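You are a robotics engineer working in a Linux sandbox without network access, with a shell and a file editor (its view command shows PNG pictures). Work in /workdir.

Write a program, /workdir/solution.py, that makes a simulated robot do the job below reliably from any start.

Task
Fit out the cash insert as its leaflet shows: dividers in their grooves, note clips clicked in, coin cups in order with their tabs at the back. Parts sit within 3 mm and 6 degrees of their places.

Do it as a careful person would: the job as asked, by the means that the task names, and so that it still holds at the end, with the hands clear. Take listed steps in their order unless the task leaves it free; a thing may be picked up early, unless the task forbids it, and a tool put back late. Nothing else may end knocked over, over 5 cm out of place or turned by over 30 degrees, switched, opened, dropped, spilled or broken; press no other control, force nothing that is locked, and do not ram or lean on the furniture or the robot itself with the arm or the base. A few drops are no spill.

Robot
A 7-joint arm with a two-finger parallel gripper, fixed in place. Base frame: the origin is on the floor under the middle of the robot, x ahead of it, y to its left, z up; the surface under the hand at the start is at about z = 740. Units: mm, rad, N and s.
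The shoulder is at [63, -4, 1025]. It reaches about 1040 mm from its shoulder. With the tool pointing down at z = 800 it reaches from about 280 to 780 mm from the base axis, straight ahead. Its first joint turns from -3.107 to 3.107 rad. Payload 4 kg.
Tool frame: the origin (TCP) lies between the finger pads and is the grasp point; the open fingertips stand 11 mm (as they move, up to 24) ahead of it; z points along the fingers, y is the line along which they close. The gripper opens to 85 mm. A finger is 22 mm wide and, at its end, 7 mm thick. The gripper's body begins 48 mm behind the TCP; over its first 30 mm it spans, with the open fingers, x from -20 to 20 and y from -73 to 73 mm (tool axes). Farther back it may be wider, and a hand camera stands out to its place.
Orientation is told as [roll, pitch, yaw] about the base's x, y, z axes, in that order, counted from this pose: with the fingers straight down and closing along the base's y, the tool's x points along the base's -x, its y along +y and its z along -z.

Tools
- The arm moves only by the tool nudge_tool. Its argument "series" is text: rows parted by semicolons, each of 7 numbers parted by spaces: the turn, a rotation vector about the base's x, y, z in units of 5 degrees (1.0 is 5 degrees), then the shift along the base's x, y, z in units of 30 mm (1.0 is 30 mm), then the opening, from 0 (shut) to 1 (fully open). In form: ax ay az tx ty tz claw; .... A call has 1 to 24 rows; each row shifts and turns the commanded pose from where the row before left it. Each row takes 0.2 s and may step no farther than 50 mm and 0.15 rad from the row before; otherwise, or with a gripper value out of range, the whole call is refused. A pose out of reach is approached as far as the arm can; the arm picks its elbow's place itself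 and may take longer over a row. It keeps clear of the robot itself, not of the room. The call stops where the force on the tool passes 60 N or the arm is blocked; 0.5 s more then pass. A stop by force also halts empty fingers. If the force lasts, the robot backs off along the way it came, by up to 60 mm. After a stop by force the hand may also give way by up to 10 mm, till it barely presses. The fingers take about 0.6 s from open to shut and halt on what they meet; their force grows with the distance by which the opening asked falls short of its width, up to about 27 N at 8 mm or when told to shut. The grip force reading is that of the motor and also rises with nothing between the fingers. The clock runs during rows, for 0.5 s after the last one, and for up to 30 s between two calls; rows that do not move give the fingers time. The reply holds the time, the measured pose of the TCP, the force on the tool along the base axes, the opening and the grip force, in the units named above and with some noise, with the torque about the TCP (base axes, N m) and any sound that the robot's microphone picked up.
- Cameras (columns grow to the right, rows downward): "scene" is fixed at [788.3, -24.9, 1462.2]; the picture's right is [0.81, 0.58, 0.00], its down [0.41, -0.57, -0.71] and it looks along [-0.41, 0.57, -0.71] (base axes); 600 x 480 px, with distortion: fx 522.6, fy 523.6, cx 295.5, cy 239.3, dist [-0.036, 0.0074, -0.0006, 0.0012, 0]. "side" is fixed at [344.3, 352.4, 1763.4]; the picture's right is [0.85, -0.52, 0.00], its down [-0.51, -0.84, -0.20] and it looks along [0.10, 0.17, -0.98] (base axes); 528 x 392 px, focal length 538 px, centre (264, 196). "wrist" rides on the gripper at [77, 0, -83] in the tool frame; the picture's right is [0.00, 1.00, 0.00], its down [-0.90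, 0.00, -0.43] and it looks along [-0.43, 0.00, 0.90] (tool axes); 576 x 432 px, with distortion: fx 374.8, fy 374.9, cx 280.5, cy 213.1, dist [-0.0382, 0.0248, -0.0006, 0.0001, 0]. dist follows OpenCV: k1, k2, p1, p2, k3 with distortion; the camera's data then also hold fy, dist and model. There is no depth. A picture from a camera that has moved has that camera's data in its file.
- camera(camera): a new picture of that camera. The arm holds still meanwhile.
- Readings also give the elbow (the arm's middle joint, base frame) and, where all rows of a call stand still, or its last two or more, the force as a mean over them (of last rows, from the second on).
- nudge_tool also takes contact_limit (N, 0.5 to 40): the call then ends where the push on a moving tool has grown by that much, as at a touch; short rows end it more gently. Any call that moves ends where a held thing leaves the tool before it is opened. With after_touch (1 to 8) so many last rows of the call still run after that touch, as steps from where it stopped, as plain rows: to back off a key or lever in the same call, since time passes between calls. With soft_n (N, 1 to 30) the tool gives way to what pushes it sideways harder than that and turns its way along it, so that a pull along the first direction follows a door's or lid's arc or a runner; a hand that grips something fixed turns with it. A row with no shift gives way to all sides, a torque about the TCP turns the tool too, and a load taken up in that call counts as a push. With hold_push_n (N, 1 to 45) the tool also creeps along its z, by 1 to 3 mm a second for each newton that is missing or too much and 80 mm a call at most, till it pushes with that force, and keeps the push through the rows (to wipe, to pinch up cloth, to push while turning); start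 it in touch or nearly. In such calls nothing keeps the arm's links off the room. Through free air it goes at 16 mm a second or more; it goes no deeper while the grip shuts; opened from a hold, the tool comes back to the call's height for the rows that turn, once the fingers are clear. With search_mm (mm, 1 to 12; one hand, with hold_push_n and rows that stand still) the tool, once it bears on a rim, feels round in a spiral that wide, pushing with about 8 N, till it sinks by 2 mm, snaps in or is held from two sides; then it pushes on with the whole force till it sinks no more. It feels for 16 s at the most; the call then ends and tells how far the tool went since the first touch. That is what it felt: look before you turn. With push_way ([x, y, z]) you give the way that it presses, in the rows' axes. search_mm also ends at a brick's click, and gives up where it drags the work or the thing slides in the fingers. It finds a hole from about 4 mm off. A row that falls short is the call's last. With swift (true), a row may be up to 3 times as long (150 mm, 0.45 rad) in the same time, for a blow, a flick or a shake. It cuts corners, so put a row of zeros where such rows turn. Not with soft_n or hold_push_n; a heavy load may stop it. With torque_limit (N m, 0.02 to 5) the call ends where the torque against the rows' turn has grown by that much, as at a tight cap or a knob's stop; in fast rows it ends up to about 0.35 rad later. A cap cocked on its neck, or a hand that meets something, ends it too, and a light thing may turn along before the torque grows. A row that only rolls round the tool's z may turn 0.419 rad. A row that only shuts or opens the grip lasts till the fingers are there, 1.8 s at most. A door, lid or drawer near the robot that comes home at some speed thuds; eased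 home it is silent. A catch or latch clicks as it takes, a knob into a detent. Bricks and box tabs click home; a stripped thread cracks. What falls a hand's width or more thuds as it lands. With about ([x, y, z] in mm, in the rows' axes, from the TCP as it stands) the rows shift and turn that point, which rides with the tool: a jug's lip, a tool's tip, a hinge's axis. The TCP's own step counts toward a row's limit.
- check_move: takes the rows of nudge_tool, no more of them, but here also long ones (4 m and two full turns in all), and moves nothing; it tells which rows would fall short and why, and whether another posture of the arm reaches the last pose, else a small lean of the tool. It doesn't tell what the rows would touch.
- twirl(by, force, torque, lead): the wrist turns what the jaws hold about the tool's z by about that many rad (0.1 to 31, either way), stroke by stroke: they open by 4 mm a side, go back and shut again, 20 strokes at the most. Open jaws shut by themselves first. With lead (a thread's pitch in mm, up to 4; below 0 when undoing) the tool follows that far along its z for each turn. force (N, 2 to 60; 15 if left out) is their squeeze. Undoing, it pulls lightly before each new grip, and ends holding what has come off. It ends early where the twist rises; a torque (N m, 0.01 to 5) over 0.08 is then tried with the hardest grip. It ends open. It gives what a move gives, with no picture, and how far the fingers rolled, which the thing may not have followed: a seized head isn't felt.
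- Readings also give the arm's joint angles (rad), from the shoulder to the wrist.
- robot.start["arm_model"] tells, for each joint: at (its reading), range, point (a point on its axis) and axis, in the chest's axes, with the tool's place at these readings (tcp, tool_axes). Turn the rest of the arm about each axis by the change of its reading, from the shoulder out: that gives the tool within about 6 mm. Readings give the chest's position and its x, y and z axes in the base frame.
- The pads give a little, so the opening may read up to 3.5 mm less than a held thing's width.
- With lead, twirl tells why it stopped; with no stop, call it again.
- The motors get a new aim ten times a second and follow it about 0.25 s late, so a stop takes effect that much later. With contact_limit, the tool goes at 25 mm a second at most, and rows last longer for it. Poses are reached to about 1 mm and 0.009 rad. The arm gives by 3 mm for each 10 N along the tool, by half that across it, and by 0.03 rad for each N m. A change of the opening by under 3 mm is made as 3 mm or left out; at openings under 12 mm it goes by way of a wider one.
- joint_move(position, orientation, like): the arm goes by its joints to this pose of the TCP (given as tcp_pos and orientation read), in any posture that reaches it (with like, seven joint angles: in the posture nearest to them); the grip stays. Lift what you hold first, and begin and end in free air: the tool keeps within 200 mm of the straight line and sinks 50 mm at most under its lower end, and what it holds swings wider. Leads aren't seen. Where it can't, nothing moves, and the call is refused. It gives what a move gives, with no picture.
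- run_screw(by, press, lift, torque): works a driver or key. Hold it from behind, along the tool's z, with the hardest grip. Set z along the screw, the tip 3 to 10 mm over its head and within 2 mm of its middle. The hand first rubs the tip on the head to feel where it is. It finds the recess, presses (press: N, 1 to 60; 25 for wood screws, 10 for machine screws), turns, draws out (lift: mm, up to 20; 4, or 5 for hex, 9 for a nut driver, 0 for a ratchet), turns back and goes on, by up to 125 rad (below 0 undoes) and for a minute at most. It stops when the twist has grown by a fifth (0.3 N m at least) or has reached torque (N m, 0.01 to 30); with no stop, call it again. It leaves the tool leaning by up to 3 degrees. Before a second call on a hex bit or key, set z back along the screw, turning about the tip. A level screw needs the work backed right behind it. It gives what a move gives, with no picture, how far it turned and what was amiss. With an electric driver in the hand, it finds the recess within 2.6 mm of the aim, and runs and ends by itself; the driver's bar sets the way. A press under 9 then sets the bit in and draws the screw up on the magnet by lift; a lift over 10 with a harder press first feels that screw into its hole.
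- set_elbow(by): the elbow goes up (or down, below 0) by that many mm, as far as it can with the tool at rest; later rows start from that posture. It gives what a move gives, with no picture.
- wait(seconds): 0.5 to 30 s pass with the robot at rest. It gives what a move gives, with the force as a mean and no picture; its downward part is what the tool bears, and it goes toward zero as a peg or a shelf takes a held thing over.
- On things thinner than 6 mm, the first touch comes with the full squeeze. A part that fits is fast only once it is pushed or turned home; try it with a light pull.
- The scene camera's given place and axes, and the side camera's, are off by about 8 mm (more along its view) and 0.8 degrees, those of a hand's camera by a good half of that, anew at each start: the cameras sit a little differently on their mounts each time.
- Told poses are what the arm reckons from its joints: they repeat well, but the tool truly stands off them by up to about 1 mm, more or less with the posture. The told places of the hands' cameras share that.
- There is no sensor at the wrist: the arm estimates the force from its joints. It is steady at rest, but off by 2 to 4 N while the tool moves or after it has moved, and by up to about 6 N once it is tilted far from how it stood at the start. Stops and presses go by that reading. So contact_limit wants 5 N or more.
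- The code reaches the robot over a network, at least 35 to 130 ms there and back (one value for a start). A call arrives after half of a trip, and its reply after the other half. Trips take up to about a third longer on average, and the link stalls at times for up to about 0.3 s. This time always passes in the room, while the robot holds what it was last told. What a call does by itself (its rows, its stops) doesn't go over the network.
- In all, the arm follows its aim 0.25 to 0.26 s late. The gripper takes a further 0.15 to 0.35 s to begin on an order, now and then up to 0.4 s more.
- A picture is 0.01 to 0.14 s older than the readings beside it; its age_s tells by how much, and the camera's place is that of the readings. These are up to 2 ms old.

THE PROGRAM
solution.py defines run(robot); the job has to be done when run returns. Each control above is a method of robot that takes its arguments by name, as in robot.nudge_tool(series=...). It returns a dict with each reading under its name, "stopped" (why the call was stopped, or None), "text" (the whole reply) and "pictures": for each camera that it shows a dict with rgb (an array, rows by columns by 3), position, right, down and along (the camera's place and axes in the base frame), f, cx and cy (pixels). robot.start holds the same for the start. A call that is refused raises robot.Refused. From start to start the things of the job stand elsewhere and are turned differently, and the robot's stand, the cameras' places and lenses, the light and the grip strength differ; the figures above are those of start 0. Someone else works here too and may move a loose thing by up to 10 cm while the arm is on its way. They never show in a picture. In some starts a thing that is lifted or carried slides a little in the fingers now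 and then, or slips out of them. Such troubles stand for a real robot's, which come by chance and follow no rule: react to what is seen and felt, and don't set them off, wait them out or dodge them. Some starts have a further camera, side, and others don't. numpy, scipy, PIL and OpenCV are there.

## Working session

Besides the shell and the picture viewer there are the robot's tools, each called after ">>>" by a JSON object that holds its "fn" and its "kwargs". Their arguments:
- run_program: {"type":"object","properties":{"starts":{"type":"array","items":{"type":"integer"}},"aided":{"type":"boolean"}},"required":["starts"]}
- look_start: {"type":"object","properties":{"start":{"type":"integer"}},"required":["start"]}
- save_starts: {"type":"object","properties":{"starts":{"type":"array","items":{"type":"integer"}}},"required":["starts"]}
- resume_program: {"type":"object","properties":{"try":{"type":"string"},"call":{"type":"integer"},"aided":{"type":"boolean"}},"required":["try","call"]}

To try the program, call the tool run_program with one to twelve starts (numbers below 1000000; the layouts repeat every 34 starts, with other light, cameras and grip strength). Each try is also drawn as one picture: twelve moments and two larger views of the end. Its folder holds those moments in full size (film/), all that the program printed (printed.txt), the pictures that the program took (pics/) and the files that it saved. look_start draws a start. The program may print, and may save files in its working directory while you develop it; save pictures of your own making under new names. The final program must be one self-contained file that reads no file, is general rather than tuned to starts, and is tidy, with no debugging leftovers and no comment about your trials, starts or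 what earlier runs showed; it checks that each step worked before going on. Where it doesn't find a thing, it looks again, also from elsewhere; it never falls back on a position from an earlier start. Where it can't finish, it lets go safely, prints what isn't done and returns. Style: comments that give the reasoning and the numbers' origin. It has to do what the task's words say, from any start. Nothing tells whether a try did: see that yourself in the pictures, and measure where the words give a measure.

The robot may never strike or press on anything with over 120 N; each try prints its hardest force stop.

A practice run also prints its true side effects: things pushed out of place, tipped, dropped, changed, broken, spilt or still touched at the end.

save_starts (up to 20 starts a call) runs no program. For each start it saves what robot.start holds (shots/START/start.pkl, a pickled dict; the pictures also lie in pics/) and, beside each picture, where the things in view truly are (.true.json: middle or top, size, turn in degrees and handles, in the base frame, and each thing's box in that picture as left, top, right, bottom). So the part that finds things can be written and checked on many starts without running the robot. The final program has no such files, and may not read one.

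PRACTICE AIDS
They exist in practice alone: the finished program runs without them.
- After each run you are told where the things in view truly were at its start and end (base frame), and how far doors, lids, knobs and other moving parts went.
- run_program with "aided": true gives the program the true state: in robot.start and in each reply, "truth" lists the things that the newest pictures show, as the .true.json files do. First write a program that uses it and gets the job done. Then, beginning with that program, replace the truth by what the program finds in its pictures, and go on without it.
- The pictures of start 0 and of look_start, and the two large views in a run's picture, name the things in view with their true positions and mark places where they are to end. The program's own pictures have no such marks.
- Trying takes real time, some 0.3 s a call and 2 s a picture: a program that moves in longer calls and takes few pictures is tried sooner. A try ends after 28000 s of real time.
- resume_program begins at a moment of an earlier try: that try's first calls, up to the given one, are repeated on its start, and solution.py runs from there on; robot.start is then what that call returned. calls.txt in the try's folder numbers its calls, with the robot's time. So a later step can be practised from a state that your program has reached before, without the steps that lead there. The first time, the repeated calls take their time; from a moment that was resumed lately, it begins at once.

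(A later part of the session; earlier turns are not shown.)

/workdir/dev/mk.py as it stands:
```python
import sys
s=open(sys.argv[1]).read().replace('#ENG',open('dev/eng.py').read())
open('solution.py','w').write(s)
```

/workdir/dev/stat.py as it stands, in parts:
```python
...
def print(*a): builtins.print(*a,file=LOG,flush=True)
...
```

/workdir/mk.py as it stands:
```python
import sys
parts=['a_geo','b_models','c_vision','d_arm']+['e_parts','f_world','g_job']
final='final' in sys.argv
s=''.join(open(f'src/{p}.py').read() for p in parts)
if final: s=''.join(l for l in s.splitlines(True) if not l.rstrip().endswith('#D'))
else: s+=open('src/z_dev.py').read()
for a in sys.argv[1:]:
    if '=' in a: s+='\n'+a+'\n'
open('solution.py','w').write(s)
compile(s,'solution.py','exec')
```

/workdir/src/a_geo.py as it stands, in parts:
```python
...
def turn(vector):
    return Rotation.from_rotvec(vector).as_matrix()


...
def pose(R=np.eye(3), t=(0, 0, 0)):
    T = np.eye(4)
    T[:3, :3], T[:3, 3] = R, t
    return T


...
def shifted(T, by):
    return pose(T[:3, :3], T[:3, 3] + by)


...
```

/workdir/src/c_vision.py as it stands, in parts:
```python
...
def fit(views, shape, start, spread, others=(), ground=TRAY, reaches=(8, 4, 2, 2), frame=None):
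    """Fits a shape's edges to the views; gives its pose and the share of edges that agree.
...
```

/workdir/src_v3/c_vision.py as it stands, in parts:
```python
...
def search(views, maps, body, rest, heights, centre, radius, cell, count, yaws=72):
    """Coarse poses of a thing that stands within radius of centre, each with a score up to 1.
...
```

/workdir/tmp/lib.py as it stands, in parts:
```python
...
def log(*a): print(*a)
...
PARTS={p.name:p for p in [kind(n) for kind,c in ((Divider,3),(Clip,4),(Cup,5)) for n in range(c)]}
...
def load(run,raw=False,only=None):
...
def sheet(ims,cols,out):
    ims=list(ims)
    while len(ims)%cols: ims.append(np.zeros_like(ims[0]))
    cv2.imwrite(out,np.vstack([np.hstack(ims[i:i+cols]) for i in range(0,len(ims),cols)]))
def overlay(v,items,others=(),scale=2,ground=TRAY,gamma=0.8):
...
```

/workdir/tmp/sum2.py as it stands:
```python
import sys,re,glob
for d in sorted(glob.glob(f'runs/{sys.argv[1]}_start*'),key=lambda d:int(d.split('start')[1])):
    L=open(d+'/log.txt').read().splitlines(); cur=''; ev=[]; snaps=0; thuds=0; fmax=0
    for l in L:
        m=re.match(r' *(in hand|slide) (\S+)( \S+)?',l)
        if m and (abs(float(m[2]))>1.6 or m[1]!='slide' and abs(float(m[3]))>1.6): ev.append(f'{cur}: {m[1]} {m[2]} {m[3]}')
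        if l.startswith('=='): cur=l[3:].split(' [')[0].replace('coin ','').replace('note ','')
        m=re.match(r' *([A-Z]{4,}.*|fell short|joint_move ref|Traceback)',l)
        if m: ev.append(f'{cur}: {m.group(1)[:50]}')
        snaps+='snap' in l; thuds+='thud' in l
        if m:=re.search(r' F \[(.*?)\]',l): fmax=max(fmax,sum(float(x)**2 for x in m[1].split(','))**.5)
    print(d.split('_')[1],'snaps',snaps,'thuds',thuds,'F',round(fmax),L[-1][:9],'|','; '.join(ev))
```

View /workdir/runs/025_start165/film.png

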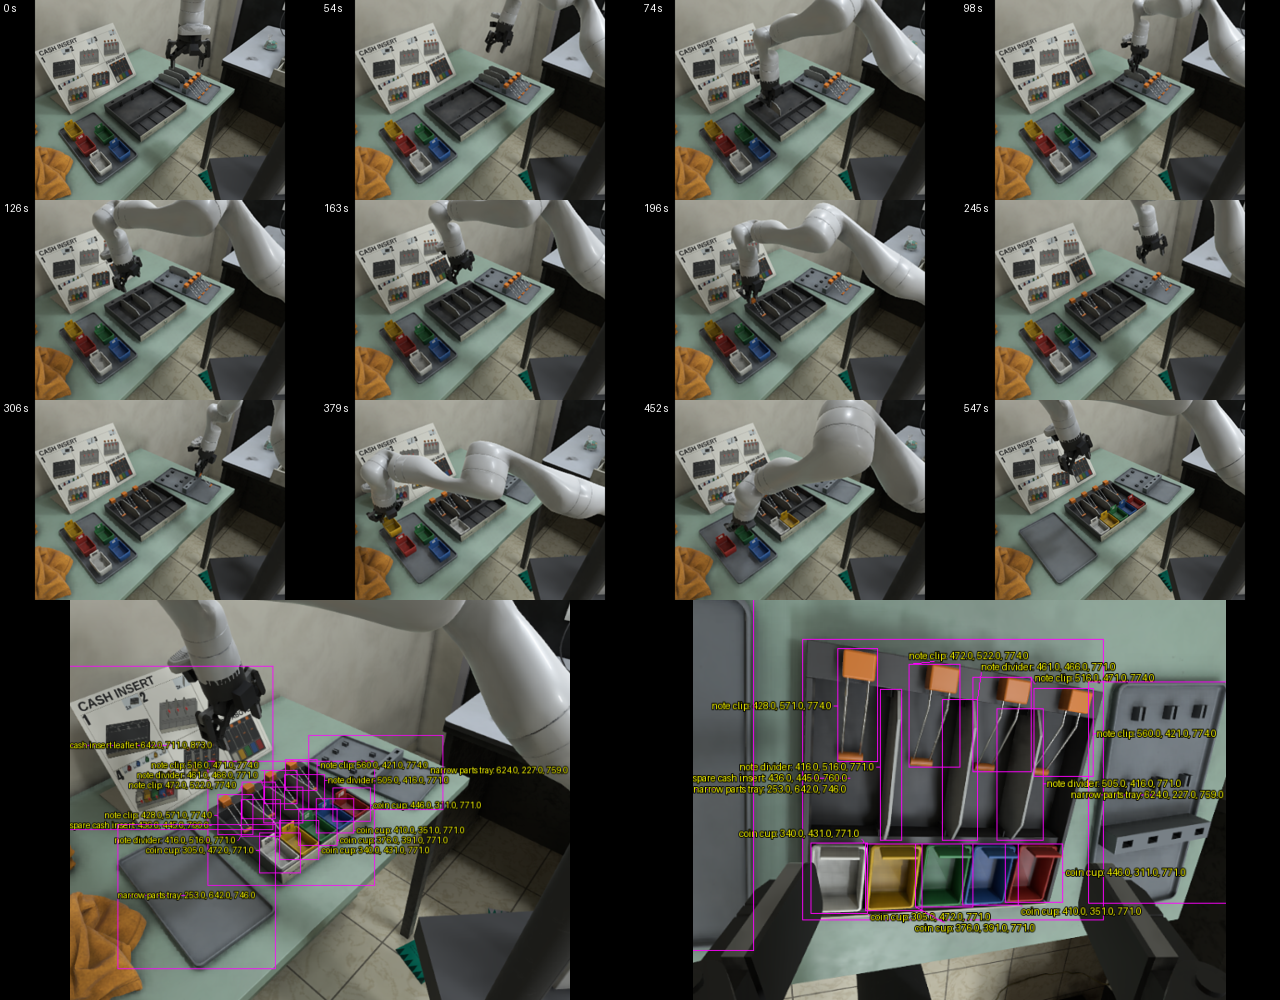

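```bash
cd /workdir && ls runs/025_start165 runs/025_start165/film; ls runs/025_start165/pics | head -5; for s in 152 163 165; do echo $s; grep -c . runs/025_start$s/calls.txt; grep -i -c "snap" runs/025_start$s/calls.txt; done; head -5 runs/025_start165/calls.txt | cut -c1-300; ls shots | wc -l
```

```text
runs/025_start165:
calls.txt
film
film.png
pics
printed.txt
solution.py

runs/025_start165/film:
00_0s.png
01_54s.png
02_74s.png
03_98s.png
04_126s.png
05_163s.png
06_196s.png
07_245s.png
08_306s.png
09_379s.png
10_452s.png
11_547s.png
000_scene.json
000_scene.png
000_side.json
000_side.png
000_wrist.json
152
354
0
163
353
0
165
376
0
1 9.3 s nudge_tool
2 9.3 s camera
3 14.1 s nudge_tool
4 14.2 s camera
5 18.5 s nudge_tool
34
```

```bash
cd /workdir && python3 - <<'EOF'
import re
for s in (169,165,152,163):
    L=[l.split() for l in open(f'runs/025_start{s}/calls.txt')]
    print(s,''.join({'nudge_tool':'n','camera':'C','joint_move':'J','set_elbow':'E'}.get(l[3],'?') for l in L))
EOF
cat > tmp/leaf.py <<'EOF'
import json,cv2,numpy as np
ims=[]
for s in range(34):
    for cam in ('scene',):
        try: T=json.load(open(f'shots/{s}/pics/000_{cam}.true.json'))['things']
        except Exception: continue
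        t=[t for t in T if 'leaflet' in t['name']]
        if not t: continue
        key=[k for k in t[0] if 'box' in k][0]
        l,tp,r,b=map(int,t[0][key]); im=cv2.imread(f'shots/{s}/pics/000_{cam}.png')[max(tp,0):b,max(l,0):r]
        if im.size: 
            im=cv2.resize(im,(300,260),interpolation=cv2.INTER_CUBIC); cv2.putText(im,str(s),(3,18),0,0.6,(0,0,255),2); ims.append(im)
print(len(ims))
ims=ims[:12]
while len(ims)%4: ims.append(np.zeros_like(ims[0]))
cv2.imwrite('tmp/leaf.png',np.vstack([np.hstack(ims[i:i+4]) for i in range(0,len(ims),4)]))
EOF
timeout 60 python3 tmp/leaf.py
```

```text
169 nCnCnCnCnCnCnCnCnCnCnnnCnnnCnnnnnnnnnnnCnCnCnCnCnnnCnnnCnnnnnnnnnnnCnCnCnCnCnnnCnnnCnnnnnnnnnnnCnCnCnCnCnnnCnnnCnnCnnnnnnnCnCnCnCnCnnnCnnnCnnCnnnnnnnCnCnCnCnCnnnCnnnCnnCnnnnnnnCnCnCnCnCnnnCnnnCnnCnnnnnnnCnCnCnCnCnnnCnnnCnnCnnCnnnnCnCnCnCnCnnnCnnnCnnCnnCnnnnCnCnCnCnCnnnCnnnCnnCnnCnnnnCnCnCnCnCnnnCnnnCnnCnnCnnnnCnCnCnCnCnnnCnnnCnnCnnCnnnnCnCnCnC
165 nCnCnCnCnCnCnCnCnCnCnnnCnnnCnnnnnnnnnnnCnCnCnCnCnnnCnnnCnnnnnnnnnnnCnCnCnCnCnnnCnnnCnnnnnnnnnnnCnCnCnCnCnnnCnnnCnnCnnnnnnnCnCnCnCnCnnnCnnnCnnCnnnnnnnCnCnCnCnCnnnnnnCnCnCnCnnnCnnnCnnCnnnnnnnCnCnCnCnCnnnCnnnCnnCnnnnnnnCnCnCnCnCnnnCnnnCnnCnnCnnnnCnCnCnCnCnnnCnnnCnnCnnCnnnnCnCnCnCnCnCnCnCnCnCnCnCnCnCnnnCnnnCnnCnnCnnnnCnCnCnCnCnnnCnnnCnnCnnCnnnnCnCnCnCnCnnnCnnnCnnCnnCnnnnCnCnCnC
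152 nnCnCnCnCnCnCnCnCnCnCnnnCnnnCnnnnnnnnnnnCnCnCnCnCnnnCnnnCnnnnnnnnnnnCnCnCnCnCnnnCnnnCnnnnnnnnnnnCnCnCnCnCnnnCnnnCnnCnnnnnnnCnCnCnCnCnnnCnnnCnnCnnnnnnnCnCnCnCnCnnnCnnnCnnCnnnnnnnCnCnCnCnCnnnCnnnCnnCnnnnnnnCnCnCnCnCnnnCnnnCnnCnnCnnnnCnCnCnCnCnCnCnCnCnnnCnnnCnnCnnCnnnnCnCnCnCnCnnnCnnnCnnCnnCnnnnCnCnCnCnCnnnCnnnCnnCnnCnnnnCnCnCnCnCnnnCnnnCnnCnnCnnnnCnCnCnC
163 nCnCnCnCnCnCnCnCnCnCnnnCnnnCnnnnnnnnnnnCnCnCnCnCnnnCnnnCnnnnnnnnnnnCnCnCnCnCnCnCnCnCnnnCnnnCnnnnnnnnnnnCnCnCnCnCnnnCnnnCnnCnnnnnnnCnCnCnCnCnnnCnnnCnnCnnnnnnnCnCnCnCnCnnnCnnnCnnCnnnnnnnCnCnCnCnCnnnCnnnCnnCnnnnnnnCnCnCnCnCnnnCnnnCnnCnnCnnnnCnCnCnCnCnnnCnnnCnnCnnCnnnnCnCnCnCnCnnnCnnnCnnCnnCnnnnCnCnCnCnCnnnCnnnCnnCnnCnnnnCnCnCnCnCnnnCnnnCnnCnnCnnnnCnCnCnC
7
```

```bash
cd /workdir && python3 - <<'EOF'
import glob,cv2,numpy as np
L=[l.split() for l in open('runs/025_start165/calls.txt')]
s=''.join({'nudge_tool':'n','camera':'C'}.get(l[3],'?') for l in L)
i=s.index('CnnnnnnCnCnCnCnnnC'); print(i,[ (l[0],l[1]) for l in L[i-4:i+16]])
P=sorted(glob.glob('runs/025_start165/pics/*_wrist.png')); print(len(P),s.count('C'),P[:4])
k=s[:i+1].count('C')
ims=[cv2.imread(P[j]) for j in (k-2,k-1,k,k+1,k+2,k+4)]
cv2.imwrite('tmp/m165.png',np.vstack([np.hstack(ims[:3]),np.hstack(ims[3:])]))
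EOF
```

```text
157 [('154', '243.2'), ('155', '245.1'), ('156', '245.1'), ('157', '248.0'), ('158', '248.1'), ('159', '248.9'), ('160', '250.8'), ('161', '251.6'), ('162', '252.7'), ('163', '253.7'), ('164', '255.6'), ('165', '255.7'), ('166', '257.4'), ('167', '257.5'), ('168', '259.6'), ('169', '259.7'), ('170', '268.9'), ('171', '268.9'), ('172', '269.7'), ('173', '271.6')]
121 120 ['runs/025_start165/pics/000_wrist.png', 'runs/025_start165/pics/003_wrist.png', 'runs/025_start165/pics/005_wrist.png', 'runs/025_start165/pics/008_wrist.png']
```

View /workdir/tmp/m165.png

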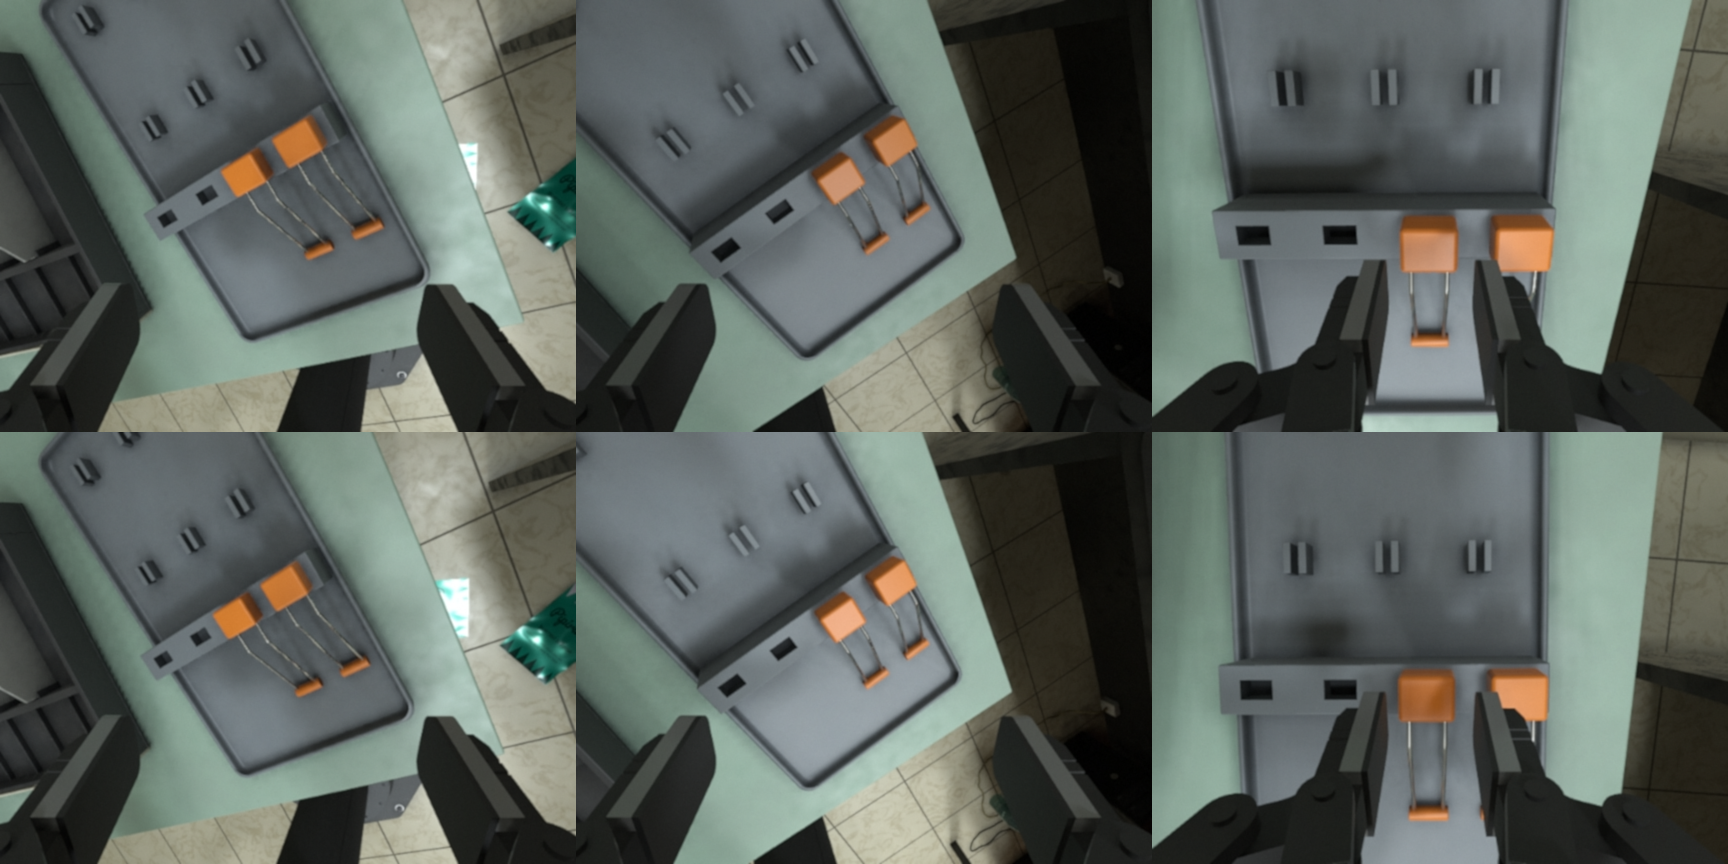

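View /workdir/tmp/leaf.png

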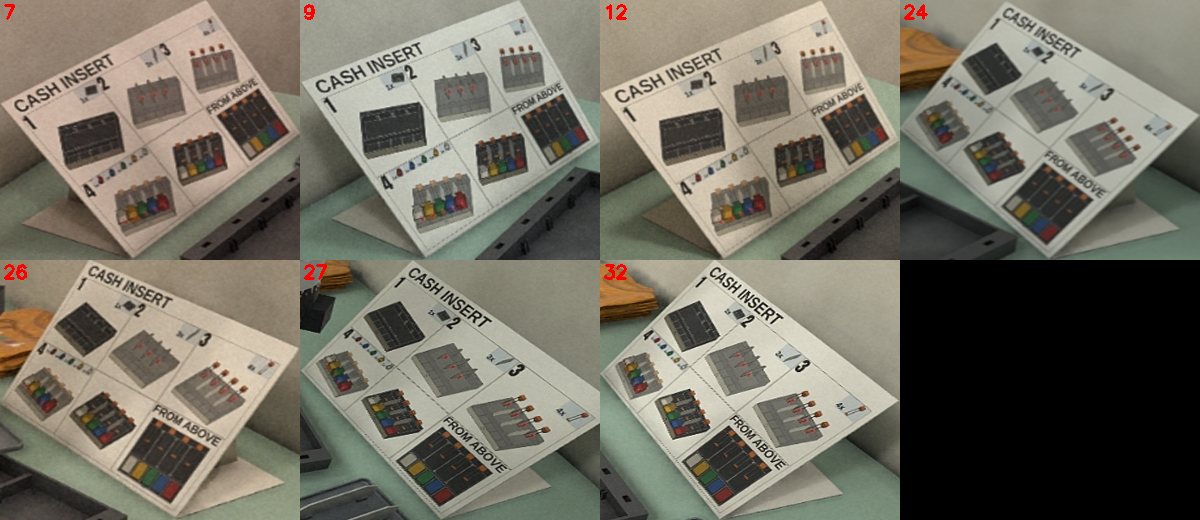

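```bash
cd /workdir && python3 mk.py
```

```text
(no output)
```

>>> {"fn": "run_program", "kwargs": {"starts": [165,163], "aided": true}}

```text
start 165: the program ran to its end; ended at 517 s after 354 calls; force stops 0; side effects: none; picture: runs/026_start165/film.png
truly, at the start (base frame, mm): spare cash insert middle [437.0, 446.0, 760.0], turned -49.0 degrees; note divider middle [633.0, 323.0, 769.0], turned -40.0 degrees; note divider middle [670.0, 292.0, 769.0], turned -40.0 degrees; note divider middle [707.0, 262.0, 769.0], turned -40.0 degrees; coin cup middle [148.0, 606.0, 769.0], turned -50.0 degrees; coin cup middle [304.0, 737.0, 769.0], turned -50.0 degrees; coin cup middle [279.0, 612.0, 769.0], turned -50.0 degrees; coin cup middle [200.0, 545.0, 769.0], turned -50.0 degrees; coin cup middle [228.0, 673.0, 769.0], turned -50.0 degrees; note clip middle [531.0, 219.0, 770.0], turned -40.0 degrees; note clip middle [562.0, 193.0, 770.0], turned -40.0 degrees; note clip middle [593.0, 167.0, 770.0], turned -40.0 degrees; note clip middle [624.0, 142.0, 770.0], turned -40.0 degrees; narrow parts tray middle [619.0, 231.0, 759.0], turned -40.0 degrees
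truly, at the end (base frame, mm): spare cash insert middle [436.0, 446.0, 760.0], turned -49.0 degrees; note divider middle [417.0, 517.0, 771.0], turned -49.0 degrees; note divider middle [461.0, 467.0, 771.0], turned -49.0 degrees; note divider middle [505.0, 417.0, 771.0], turned -49.0 degrees; coin cup middle [306.0, 472.0, 771.0], turned -49.0 degrees; coin cup middle [341.0, 433.0, 771.0], turned -50.0 degrees; coin cup middle [375.0, 394.0, 771.0], turned -50.0 degrees; coin cup middle [410.0, 353.0, 771.0], turned -50.0 degrees; coin cup middle [445.0, 312.0, 771.0], turned -51.0 degrees; note clip middle [429.0, 572.0, 774.0], turned -49.0 degrees; note clip middle [473.0, 522.0, 774.0], turned -49.0 degrees; note clip middle [516.0, 472.0, 774.0], turned -49.0 degrees; note clip middle [560.0, 422.0, 774.0], turned -49.0 degrees; narrow parts tray middle [253.0, 642.0, 746.0], turned -50.0 degrees; cash insert leaflet middle [642.0, 711.0, 873.0], turned -43.0 degrees; narrow parts tray middle [622.0, 227.0, 759.0], turned -39.0 degrees
The insert is fitted out.

start 163: the program ran to its end; ended at 504 s after 345 calls; force stops 0; side effects: none; picture: runs/026_start163/film.png
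truly, at the start (base frame, mm): spare cash insert middle [360.0, 372.0, 760.0], turned -141.0 degrees; note divider middle [580.0, 278.0, 769.0], turned -39.0 degrees; note divider middle [617.0, 247.0, 769.0], turned -39.0 degrees; note divider middle [654.0, 217.0, 769.0], turned -39.0 degrees; coin cup middle [29.0, 491.0, 769.0], turned -44.0 degrees; coin cup middle [171.0, 637.0, 769.0], turned -44.0 degrees; coin cup middle [159.0, 510.0, 769.0], turned -44.0 degrees; coin cup middle [87.0, 435.0, 769.0], turned -44.0 degrees; coin cup middle [102.0, 565.0, 769.0], turned -44.0 degrees; note clip middle [478.0, 173.0, 770.0], turned -40.0 degrees; note clip middle [509.0, 148.0, 770.0], turned -39.0 degrees; note clip middle [540.0, 122.0, 770.0], turned -39.0 degrees; note clip middle [571.0, 97.0, 770.0], turned -39.0 degrees; narrow parts tray middle [566.0, 186.0, 759.0], turned -39.0 degrees
truly, at the end (base frame, mm): spare cash insert middle [360.0, 372.0, 760.0], turned -141.0 degrees; note divider middle [431.0, 390.0, 771.0], turned -140.0 degrees; note divider middle [380.0, 348.0, 771.0], turned -141.0 degrees; note divider middle [329.0, 306.0, 771.0], turned -141.0 degrees; coin cup middle [392.0, 503.0, 771.0], turned -141.0 degrees; coin cup middle [350.0, 469.0, 771.0], turned -141.0 degrees; coin cup middle [309.0, 437.0, 771.0], turned -141.0 degrees; coin cup middle [267.0, 402.0, 771.0], turned -140.0 degrees; coin cup middle [226.0, 369.0, 771.0], turned -141.0 degrees; note clip middle [486.0, 376.0, 774.0], turned -141.0 degrees; note clip middle [435.0, 334.0, 774.0], turned -141.0 degrees; note clip middle [383.0, 291.0, 774.0], turned -140.0 degrees; note clip middle [332.0, 249.0, 774.0], turned -141.0 degrees; narrow parts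 tray middle [130.0, 537.0, 746.0], turned -44.0 degrees; cash insert leaflet middle [636.0, 531.0, 873.0], turned -43.0 degrees; narrow parts tray middle [566.0, 186.0, 759.0], turned -39.0 degrees
The insert is fitted out.
```

```bash
cd /workdir && cp tmp/final_a.py solution.py; python3 tmp/sum2.py 026; awk '/== note clip 3/,/== note clip 4/' runs/026_start165/log.txt | cut -c1-260 | head -50
```

```text
start163 snaps 4 thuds 0 F 9 cpu 77.86 | white cup: in hand -0.0  -2.0
start165 snaps 4 thuds 0 F 11 cpu 87.27 | green cup: MISSED; green cup: AGAIN green coin cup; green cup: TRACE 0.94 0.44 [280.5 610.3 743.5] [ -0.4  -0.1 -; green cup: in hand 1.0  -2.5
== note clip 3
   #154 t250 [626.1, 130.8, 919.5] F [0.0, 0.7, -0.8] w 85.2 0.0   
   #155 pic
   #156 t252 [598.0, 216.9, 917.9] F [-1.4, 0.4, 0.9] w 85.2 0.1   
   #157 pic
  sight clip [648.3 166.6 778.9] [  3.2  -0.  -39.7] 0.89 0.43
  sight clip [618.2 191.9 778.9] [  3.2   0.  -40.7] 0.86 0.47
  sight clip [556.3  44.6 778.9] [  3.1   0.2 145.5] 0.29 0.3
  sight clip [518.5  75.9 778.9] [  3.1   0.  139.6] 0.24 0.21
  sight clip [579.9  34.7 778.9] [  3.1   0.  164.6] 0.22 0.16
  sight clip [602.6 202.2 778.8] [  3.2   0.2 -27.9] 0.21 0.25
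  sight clip [506.6  87.8 779. ] [  3.1  -0.1 126.6] 0.21 0.15
  sight clip [535.4  65.9 779. ] [  3.1   0.1 123.9] 0.21 0.14
  sight clip [669.3 142.4 778.9] [  3.1  -0.  -64.5] 0.19 0.08
  sight clip [496.1 112.9 778.9] [  3.1  -0.1 107.5] 0.17 0.07
  sight clip [581.9 210.  778.9] [  3.1   0.2 -13.4] 0.17 0.07
  sight clip [599.3  26.1 779.1] [   3.2   -0.1 -178.8] 0.16 0.07
  sight clip [559.6 249.5 778.9] [ 3.1 -0.2 43.1] 0.15 0.09
  plan 0 home tilts [0.16 0.1 ]
   #158 t255 [616.3, 188.9, 851.4] F [-0.6, 0.7, 0.7] w 28.8 0.0   
   #159 pic
  approach [617.8 192.1 778.9] [  3.3   0.  -41. ] 0.49 [-0.48 -0.19  0.02] TRUE [-1.5 -0.4 -1.1] tilt 3 z 770.0
   #160 t256 [615.4, 190.0, 841.7] F [0.0, 1.3, 0.3] w 28.8 0.1   
   #161 t258 [615.1, 189.0, 804.9] F [-0.6, 1.0, 0.7] w 28.8 0.1 {'contact_limit': 10}  
   #162 t259 [615.4, 189.3, 805.5] F [-0.4, 0.5, 0.9] w 24.0 23.5   
   #163 pic
   #164 t261 [615.2, 188.8, 830.3] F [0.0, 0.8, -0.9] w 24.0 22.8   
   #165 t262 [615.6, 189.0, 865.5] F [-0.6, 0.7, 0.7] w 24.0 22.8   
   #166 t264 [542.7, 492.6, 866.0] F [-1.1, 1.6, 0.2] w 24.0 23.0   
   #167 pic
  in hand -1.0 0.0 0.73 0.68 TRUE [-0.4  0.  -1.2] tilt 0 z 833.0
  insert 0.72 [-0.23 -0.03  0.13]
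   #168 t267 [542.0, 492.5, 822.6] F [-0.5, 0.9, -0.2] w 24.0 22.8 {'contact_limit': 10}  
   #169 t268 [542.2, 492.5, 822.5] F [-0.4, 0.6, -0.1] w 24.0 23.1   
   #170 pic
  in hand -0.5 0.0 0.79 0.75 TRUE [-0.2 -0.7 -0.4] tilt 0 z 790.0
  insert 0.72 [0.72 0.25 0.08]
   #171 t270 [543.7, 491.9, 820.2] F [-1.0, 0.3, 0.9] w 24.0 22.8   
   #172 t272 [543.6, 491.7, 815.8] F [-1.4, 1.9, 0.3] w 24.0 22.4 {'contact_limit': 7} stopped in row 7: the force on the tool changed by as much as was asked; the commanded pose now lies on the row's line, as far along as the tool got 
   #173 t279 [542.6, 493.8, 806.1] F [-1.3, 0.0, 1.6] w 24.0 22.5 {'hold_push_n': 18, 'search_mm': 4, 'push_way': [0, 0, -1]} stopped in row 3: it sank and bears again, or is held from two sides; the commanded pose is now the measured one snap
  search [-1.5, 1.8, -9.7]
   #174 t280 [542.6, 493.8, 806.0] F [-1.2, 0.4, 0.4] w 28.0 0.2   
   #175 t282 [542.6, 494.0, 836.1] F [-1.4, 0.8, -0.7] w 28.0 0.0   
   #176 t282 [542.5, 493.6, 885.8] F [-1.8, 0.5, 0.6] w 28.0 0.1   
   #177 t284 [555.8, 451.2, 903.7] F [0.4, 1.1, -0.3] w 85.2 0.1   
   #178 pic
   #179 t286 [497.3, 507.2, 903.0] F [-1.7, 1.1, 0.9] w 85.2 0.0   
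   #180 pic
  insert 0.62 [-0.7   0.24  0.17]
  home? note clip 3 0.52 [-0.1  0.5  1. ] [ 0.2 -0.  -0.1] TRUE [-1.8 -0.7 -0.7] tilt 0 z 774.0
```

```bash
cd /workdir && awk '/== green/,/== blue/' runs/026_start165/log.txt | grep -v sight | cut -c1-260 | head -24; cat > tmp/r50.py <<'EOF'
import pickle,numpy as np,sys
rec,sv=pickle.load(open(f'runs/{sys.argv[1]}/log.pkl','rb'))
last={}
for n,(name,k,out) in enumerate(rec):
    if not out: continue
    for t in out.get('truth',[]):
        if t['name']=='narrow parts tray':
            key=t['centre'][2]; c=np.array(t['centre'])
            if key not in last or np.linalg.norm(c-last[key])>0.9: print(n,t['centre'],t.get('turn',t.get('turned')),out.get('clock')); last[key]=c
EOF
(ulimit -v 3000000; timeout 100 python3 tmp/r50.py 026_start165)
```

```text
== green coin cup
   #262 t394 [329.3, 612.8, 916.3] F [1.0, 1.1, -0.2] w 85.2 0.0   
   #263 pic
   #264 t396 [242.6, 642.3, 916.7] F [-2.2, 0.2, -0.4] w 85.2 0.1   
   #265 pic
  plan 0 home tilts [0.1 0.1]
   #266 t399 [304.3, 630.7, 844.7] F [-0.5, 1.9, -0.1] w 43.6 0.1   
   #267 pic
  approach [280.4 610.5 744. ] [  0. 0.  -50.4] 0.34 [ 0.13 -0.37  0.01] TRUE [-2.1 -0.2 -0. ] tilt 0 z 769.0
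MISSED
AGAIN green coin cup
   #268 t401 [338.2, 618.5, 926.0] F [0.6, 1.2, -0.3] w 84.8 0.1   
   #269 pic
   #270 t403 [240.8, 653.2, 925.4] F [-0.3, 0.2, -0.3] w 84.8 0.0   
   #271 pic
   #272 t405 [276.5, 617.3, 935.3] F [-0.9, 1.6, 0.0] w 84.8 0.0   
   #273 pic
TRACE 0.94 0.44 [280.5 610.3 743.5] [ -0.4  -0.1 -50.3] TRUE [-2.2 -0.2  0.5] tilt 0 z 769.0
  plan 0 home tilts [0.34 0.35]
   #274 t418 [301.2, 629.0, 844.8] F [-1.0, 2.7, -0.2] w 43.6 0.0   
   #275 pic
  approach [279.6 609.8 743.5] [ -0.5  -0.1 -50.3] 0.37 [-0.18 -0.99  0.05] TRUE [-2.1  0.7  0.5] tilt 0 z 769.0
   #276 t420 [300.9, 627.7, 836.0] F [-0.3, 0.7, -0.3] w 43.6 0.1   
   #277 t422 [300.5, 627.1, 800.3] F [-0.6, 1.4, 1.6] w 43.6 0.1 {'contact_limit': 10}  
0 [619.0, 231.0, 759.0] None 0.0
1 [253.0, 642.0, 746.0] None 8.9
23 [620.0, 230.0, 759.0] None 61.9
161 [621.0, 229.0, 759.0] None 257.9
189 [622.0, 227.0, 759.0] None 299.5
```

```bash
cd /workdir && grep -E "^(spot|calib)" runs/026_start165/log.txt runs/026_start163/log.txt | cut -c1-220; grep -E "approach|slide|search|BLOCK" runs/026_start165/log.txt | cut -c1-200; cat > tmp/r51.py <<'EOF'
import re,glob,numpy as np
rows=[]
for d in sorted(glob.glob('runs/0[12]*_start*')):
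    try: L=open(d+'/log.txt').read()
    except: continue
    if 'LETFALL' in L: continue
    m=re.findall(r'approach \[.*?\] \[.*?\] (\S+) \[.*?\] TRUE \[(.*?)\]',L)
    c=re.search(r'calib (.*)',L)
    if len(m)>=10:
        e=np.array([x[1].split() for x in m],float); sh=np.array([x[0] for x in m],float)
        rows.append((np.median(e[3:,0]),d[5:],np.median(e[3:,1]),sh[3:7].min(),sh[7:].min(),c[1].split('[')[-1]))
rows.sort()
print(len(rows)); 
for r in rows[:6]+rows[-6:]: print(r)
print(np.std([r[0] for r in rows]))
print(sorted(r[4] for r in rows)[:12], sorted(r[3] for r in rows)[:12])
EOF
timeout 100 python3 tmp/r51.py
```

```text
runs/026_start165/log.txt:spot [432.15 456.91 740.  ] 0.77
runs/026_start165/log.txt:calib [1.75 1.5  5.22] [ 0.27 -0.09  0.21] [437.9 445.9 740.1] [  0.   -0.  -49.3] [0.77 0.78 0.78]
runs/026_start163/log.txt:spot [348.24 369.02 740.  ] 0.89
runs/026_start163/log.txt:calib [-1.6   2.16  2.89] [0.52 0.27 0.01] [360.6 372.5 739.9] [  -0.  0.  -140.6] [0.89 0.86 0.85]
  approach [634.5 321.6 743.6] [ -0.  -0. -40.] 0.72 [ 0.3  -0.18  0.02] TRUE [-2.   0.2  0.4] tilt 0 z 769.0
  slide -0.9 TRUE [-0.6  0.3 -0.4] tilt 0 z 797.0
  approach [671.7 290.4 743.7] [ -0. 0.  -40.1] 0.74 [ 0.34 -0.26  0.02] TRUE [-1.6  0.8  0.3] tilt 0 z 769.0
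  slide -0.7 TRUE [-0.7  1.4 -0.3] tilt 0 z 797.0
  approach [709.2 259.7 744.1] [  0.   -0.  -40.2] 0.69 [ 0.42 -0.13 -0.01] TRUE [-1.7  0.2 -0.1] tilt 0 z 769.0
  slide 0.0 TRUE [-0.3 -0.1 -0.2] tilt 0 z 797.0
  approach [555.8 244.6 778.8] [  3.3   0.  -40.1] 0.48 [-0.15  0.1   0.01] TRUE [-1.  -0.1 -1. ] tilt 3 z 770.0
  approach [586.6 218.9 778.9] [  3.3   0.  -40.2] 0.49 [ 0.08 -0.09  0.01] TRUE [-2.1 -0.1 -1.1] tilt 3 z 770.0
   #145 t236 [499.4, 544.9, 809.3] F [3.0, -3.3, 8.6] w 24.0 22.6 {'hold_push_n': 18, 'search_mm': 4, 'push_way': [0, 0, -1]}  
  search [-0.2, 0.8, 0.0]
  approach [617.8 192.1 778.9] [  3.3   0.  -41. ] 0.49 [-0.48 -0.19  0.02] TRUE [-1.5 -0.4 -1.1] tilt 3 z 770.0
   #173 t279 [542.6, 493.8, 806.1] F [-1.3, 0.0, 1.6] w 24.0 22.5 {'hold_push_n': 18, 'search_mm': 4, 'push_way': [0, 0, -1]} stopped in row 3: it sank and bears again, or is held from two sides; the 
  search [-1.5, 1.8, -9.7]
  approach [650.  165.8 778.8] [  3.4   0.  -40.2] 0.52 [ 0.39  0.37 -0.03] TRUE [-1.7  0.4 -1. ] tilt 3 z 770.0
  approach [149.  604.8 743.8] [  0.1   0.  -50.2] 0.61 [-0.18 -0.39 -0.05] TRUE [-1.6  0.   0.2] tilt 0 z 769.0
  approach [304.3 736.2 743.9] [ -0. 0.  -50.2] 0.65 [-0.43 -0.81  0.06] TRUE [-0.8  0.3  0.1] tilt 0 z 769.0
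  approach [280.4 610.5 744. ] [  0. 0.  -50.4] 0.34 [ 0.13 -0.37  0.01] TRUE [-2.1 -0.2 -0. ] tilt 0 z 769.0
  approach [279.6 609.8 743.5] [ -0.5  -0.1 -50.3] 0.37 [-0.18 -0.99  0.05] TRUE [-2.1  0.7  0.5] tilt 0 z 769.0
  approach [200.6 543.7 744. ] [  0.   -0.  -50.3] 0.45 [-0.33 -0.35  0.06] TRUE [-1.4  0.4  0. ] tilt 0 z 769.0
  approach [229.  671.9 743.9] [  0. 0.  -50.2] 0.5 [ 0.13  0.12 -0.03] TRUE [-1.5 -0.1  0.1] tilt 0 z 769.0
42
(np.float64(-1.55), '026_start165', np.float64(-0.05), np.float64(0.48), np.float64(0.34), '0.77 0.78 0.78]')
(np.float64(-0.7), '020_start114', np.float64(1.35), np.float64(0.5), np.float64(0.19), '0.87 0.88 0.84]')
(np.float64(-0.7), '021_start134', np.float64(0.5), np.float64(0.47), np.float64(0.46), '0.87 0.84 0.85]')
(np.float64(-0.6), '019_start105', np.float64(0.2), np.float64(0.47), np.float64(0.5), '0.82 0.81 0.8 ]')
(np.float64(-0.6), '021_start125', np.float64(0.9), np.float64(0.45), np.float64(0.44), '0.73 0.77 0.68]')
(np.float64(-0.55), '020_start123', np.float64(-0.15000000000000002), np.float64(0.47), np.float64(0.1), '0.9  0.88 0.86]')
(np.float64(0.3), '021_start131', np.float64(0.0), np.float64(0.42), np.float64(0.46), '0.81 0.83 0.79]')
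(np.float64(0.45), '019_start101', np.float64(-0.15), np.float64(0.28), np.float64(0.51), '0.9  0.9  0.84]')
(np.float64(0.5), '020_start119', np.float64(0.2), np.float64(0.49), np.float64(0.51), '0.81 0.87 0.88]')
(np.float64(0.7), '019_start107', np.float64(0.6), np.float64(0.53), np.float64(0.51), '0.87 0.88 0.84]')
(np.float64(0.7), '020_start115', np.float64(0.6), np.float64(0.48), np.float64(0.51), '0.87 0.89 0.82]')
(np.float64(1.0), '020_start120', np.float64(1.1), np.float64(0.48), np.float64(0.46), '0.85 0.83 0.85]')
0.44323460616221433
[np.float64(0.1), np.float64(0.1), np.float64(0.15), np.float64(0.19), np.float64(0.34), np.float64(0.4), np.float64(0.4), np.float64(0.41), np.float64(0.41), np.float64(0.42), np.float64(0.43), np.float64(0.44)] [np.float64(0.28), np.float64(0.42), np.float64(0.42), np.float64(0.43), np.float64(0.43), np.float64(0.45), np.float64(0.45), np.float64(0.45), np.float64(0.46), np.float64(0.46), np.float64(0.46), np.float64(0.46)]
```

```bash
cd /workdir && cat > tmp/r52.py <<'EOF'
exec(open('tmp/lib.py').read())
V,sv,rec=load('026_start165',only=[265,267,275,159])
print(sv['gain'])
T=pose(turn([0,0,np.radians(-50.4)]),(280.4,610.5,744)); p=PARTS['green coin cup']
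ims=[]
for n in (267,275):
    ims.append(overlay(V[n],[(p.shape,T)],scale=2)[:700,200:950])
    print(fit([V[n]],p.shape,T,(4,4,0.1,2e-3,2e-3,0.04),[],reaches=(14,6,3,2,2),frame=pose(t=T[:3,3]))[1])
    F=shifted(T,T[:3,:3]@(-2.1,0,0))
    print(fit([V[n]],p.shape,F,(4,4,0.1,2e-3,2e-3,0.04),[],reaches=(2,2),frame=pose(t=T[:3,3])))
sheet(ims,2,'tmp/o.png')
EOF
(ulimit -v 3000000; timeout 100 python3 tmp/r52.py)
```

```text
[1.27 1.2  1.21]
0.34572873664442677
(array([[  0.63,   0.77,  -0.  , 278.97],
       [ -0.77,   0.63,  -0.  , 612.35],
       [ -0.  ,   0.  ,   1.  , 743.97],
       [  0.  ,   0.  ,   0.  ,   1.  ]]), 0.2658886704111971)
0.3759476801929878
(array([[  0.64,   0.77,   0.  , 278.58],
       [ -0.77,   0.64,   0.  , 611.95],
       [ -0.  ,  -0.  ,   1.  , 744.  ],
       [  0.  ,   0.  ,   0.  ,   1.  ]]), 0.2929108538555567)
```

View /workdir/tmp/o.png

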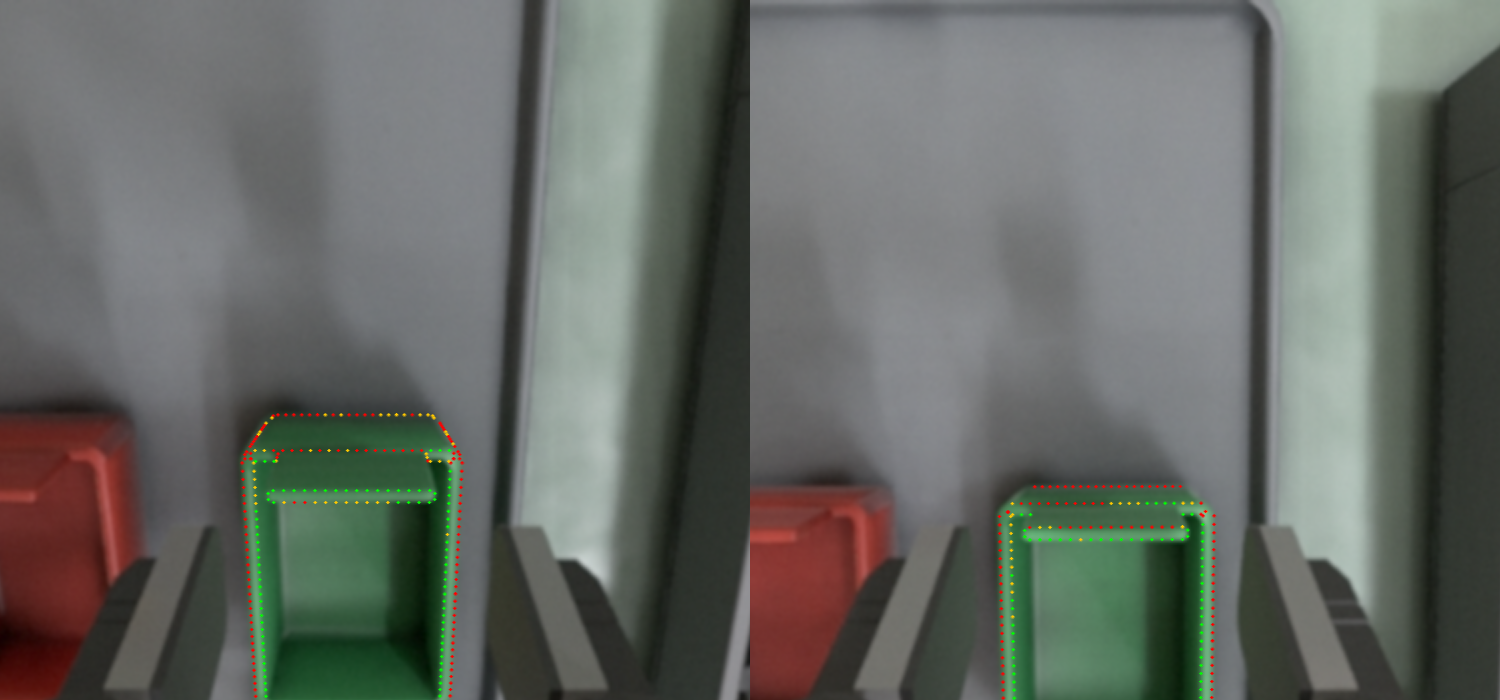

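```bash
cd /workdir && cat > tmp/r53.py <<'EOF'
import re,glob,numpy as np
good={};bad=[];H={}
for d in sorted(glob.glob('runs/0[12]*_start*')):
    if int(d[5:8])<17: continue
    try: L=open(d+'/log.txt').read().splitlines()
    except: continue
    cur=''
    for l in L:
        if l.startswith('== '): cur=l[3:].split(' [')[0]; cur='divider' if 'divider' in cur else 'clip' if 'clip' in cur else cur
        if m:=re.search(r'approach \[.*?\] \[.*?\] (\S+) \[(.*?)\] TRUE \[(.*?)\]',l):
            e=np.linalg.norm(np.array(m[3].split(),float)[:2]); mv=np.linalg.norm(np.array(m[2].split(),float))
            if e<3: good.setdefault(cur,[]).append(float(m[1]))
            else: bad.append((float(m[1]),round(e,1),round(mv,1),cur[:6],d[5:]))
        if m:=re.search(r'home\? (.*?) (\d\.\d+) \[(.*?)\] \[(.*?)\]( TRUE \[(.*?)\])?',l):
            k=m[1]; k='divider' if 'divider' in k else 'clip' if 'clip' in k else k
            e=np.linalg.norm(np.array(m[6].split(),float)) if m[6] else 0
            H.setdefault((k,e<3.5),[]).append(float(m[2]))
for k,v in good.items(): print(k,len(v),sorted(v)[:8],np.median(v))
print([(a,float(b),float(c),d,e) for a,b,c,d,e in sorted(bad)])
for k,v in sorted(H.items()): print(k,len(v),sorted(v)[:8] if k[1] else sorted(v)[-12:],np.median(v))
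EOF
timeout 100 python3 tmp/r53.py; ls runs/0{19,20,21,26}*/log.pkl | wc -l
```

```text
divider 193 [0.37, 0.49, 0.51, 0.51, 0.52, 0.54, 0.55, 0.55] 0.72
clip 251 [0.28, 0.35, 0.36, 0.37, 0.38, 0.38, 0.39, 0.39] 0.5
white coin cup 49 [0.48, 0.54, 0.57, 0.57, 0.57, 0.58, 0.58, 0.59] 0.61
yellow coin cup 57 [0.36, 0.55, 0.56, 0.57, 0.57, 0.58, 0.58, 0.58] 0.63
green coin cup 62 [0.34, 0.36, 0.37, 0.37, 0.37, 0.37, 0.37, 0.38] 0.46
blue coin cup 49 [0.41, 0.45, 0.46, 0.46, 0.47, 0.47, 0.47, 0.47] 0.5
red coin cup 48 [0.37, 0.49, 0.5, 0.51, 0.52, 0.52, 0.52, 0.52] 0.53
[(0.04, 77.0, 5.1, 'divide', '018_start16'), (0.1, 37.6, 8.3, 'white ', '019_start112'), (0.1, 59.6, 8.9, 'green ', '020_start123'), (0.15, 49.2, 2.9, 'yellow', '019_start109'), (0.19, 41.9, 5.0, 'green ', '020_start114'), (0.21, 5.8, 1.3, 'clip', '018_start1'), (0.26, 10.5, 5.4, 'clip', '018_start1'), (0.28, 82.9, 0.4, 'clip', '019_start101'), (0.34, 4.6, 5.1, 'clip', '018_start3'), (0.4, 4.1, 1.7, 'green ', '018_start16'), (0.46, 3.0, 2.4, 'yellow', '019_start103'), (0.5, 4.2, 3.4, 'divide', '018_start8')]
('blue coin cup', np.True_) 120 [0.56, 0.58, 0.58, 0.59, 0.59, 0.59, 0.6, 0.6] 0.71
('clip', np.False_) 5 [0.07, 0.16, 0.56, 0.61, 0.7] 0.56
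('clip', np.True_) 537 [0.41, 0.42, 0.42, 0.43, 0.43, 0.43, 0.44, 0.44] 0.64
('divider', np.False_) 3 [0.22, 0.25, 0.79] 0.25
('divider', np.True_) 398 [0.74, 0.76, 0.77, 0.77, 0.78, 0.79, 0.79, 0.8] 0.91
('green coin cup', np.False_) 9 [0.12, 0.12, 0.14, 0.17, 0.18, 0.21, 0.21, 0.22, 0.23] 0.18
('green coin cup', np.True_) 119 [0.52, 0.53, 0.53, 0.54, 0.56, 0.56, 0.56, 0.57] 0.66
('red coin cup', np.True_) 120 [0.58, 0.59, 0.6, 0.6, 0.62, 0.62, 0.63, 0.63] 0.7
('white coin cup', np.False_) 2 [0.21, 0.21] 0.21
('white coin cup', np.True_) 119 [0.63, 0.64, 0.65, 0.66, 0.66, 0.66, 0.7, 0.7] 0.78
('yellow coin cup', np.False_) 9 [0.2, 0.21, 0.21, 0.22, 0.22, 0.22, 0.22, 0.24, 0.24] 0.22
('yellow coin cup', np.True_) 116 [0.62, 0.63, 0.65, 0.66, 0.68, 0.69, 0.69, 0.7] 0.8
38
```

```bash
cd /workdir && cat > tmp/r54.py <<'EOF'
# cache the first pictures (calibration + survey) and the approach pictures of each aided run
exec(open('tmp/lib.py').read())
import re
os.makedirs('tmp/cal',exist_ok=True)
for d in sorted(glob.glob('runs/0[12]*_start*')):
    if d[5:8] not in ('019','020','021','026') or os.path.exists(f'tmp/cal/{d[5:]}.pkl'): continue
    L=open(d+'/log.txt').read()
    m=re.findall(r'#(\d+) pic\n *approach \[.*?\] \[.*?\] (\S+) \[.*?\] TRUE \[(.*?)\]',L)
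    if len(m)<10: continue
    e=np.array([x[2].split() for x in m],float)
    rec,sv=pickle.load(open(d+'/log.pkl','rb'))
    cams=[n for n,r in enumerate(rec) if r[0]=='camera']
    keep=cams[:9]+[int(x[0]) for x in m[:5]]
    out=[(n,rec[n][2]['pictures']['wrist'],{k:rec[n-1][2][k] for k in('tcp_pos','orientation','grip_width')}) for n in keep if 'tcp_pos' in rec[n-1][2]]
    tr=[t for t in rec[0][2]['truth'] if 'spare' in t['name']]
    pickle.dump((out,sv,e,tr),open(f'tmp/cal/{d[5:]}.pkl','wb')); del rec
EOF
(ulimit -v 3000000; timeout 500 python3 tmp/r54.py); ls tmp/cal | wc -l
```

```text
38
```

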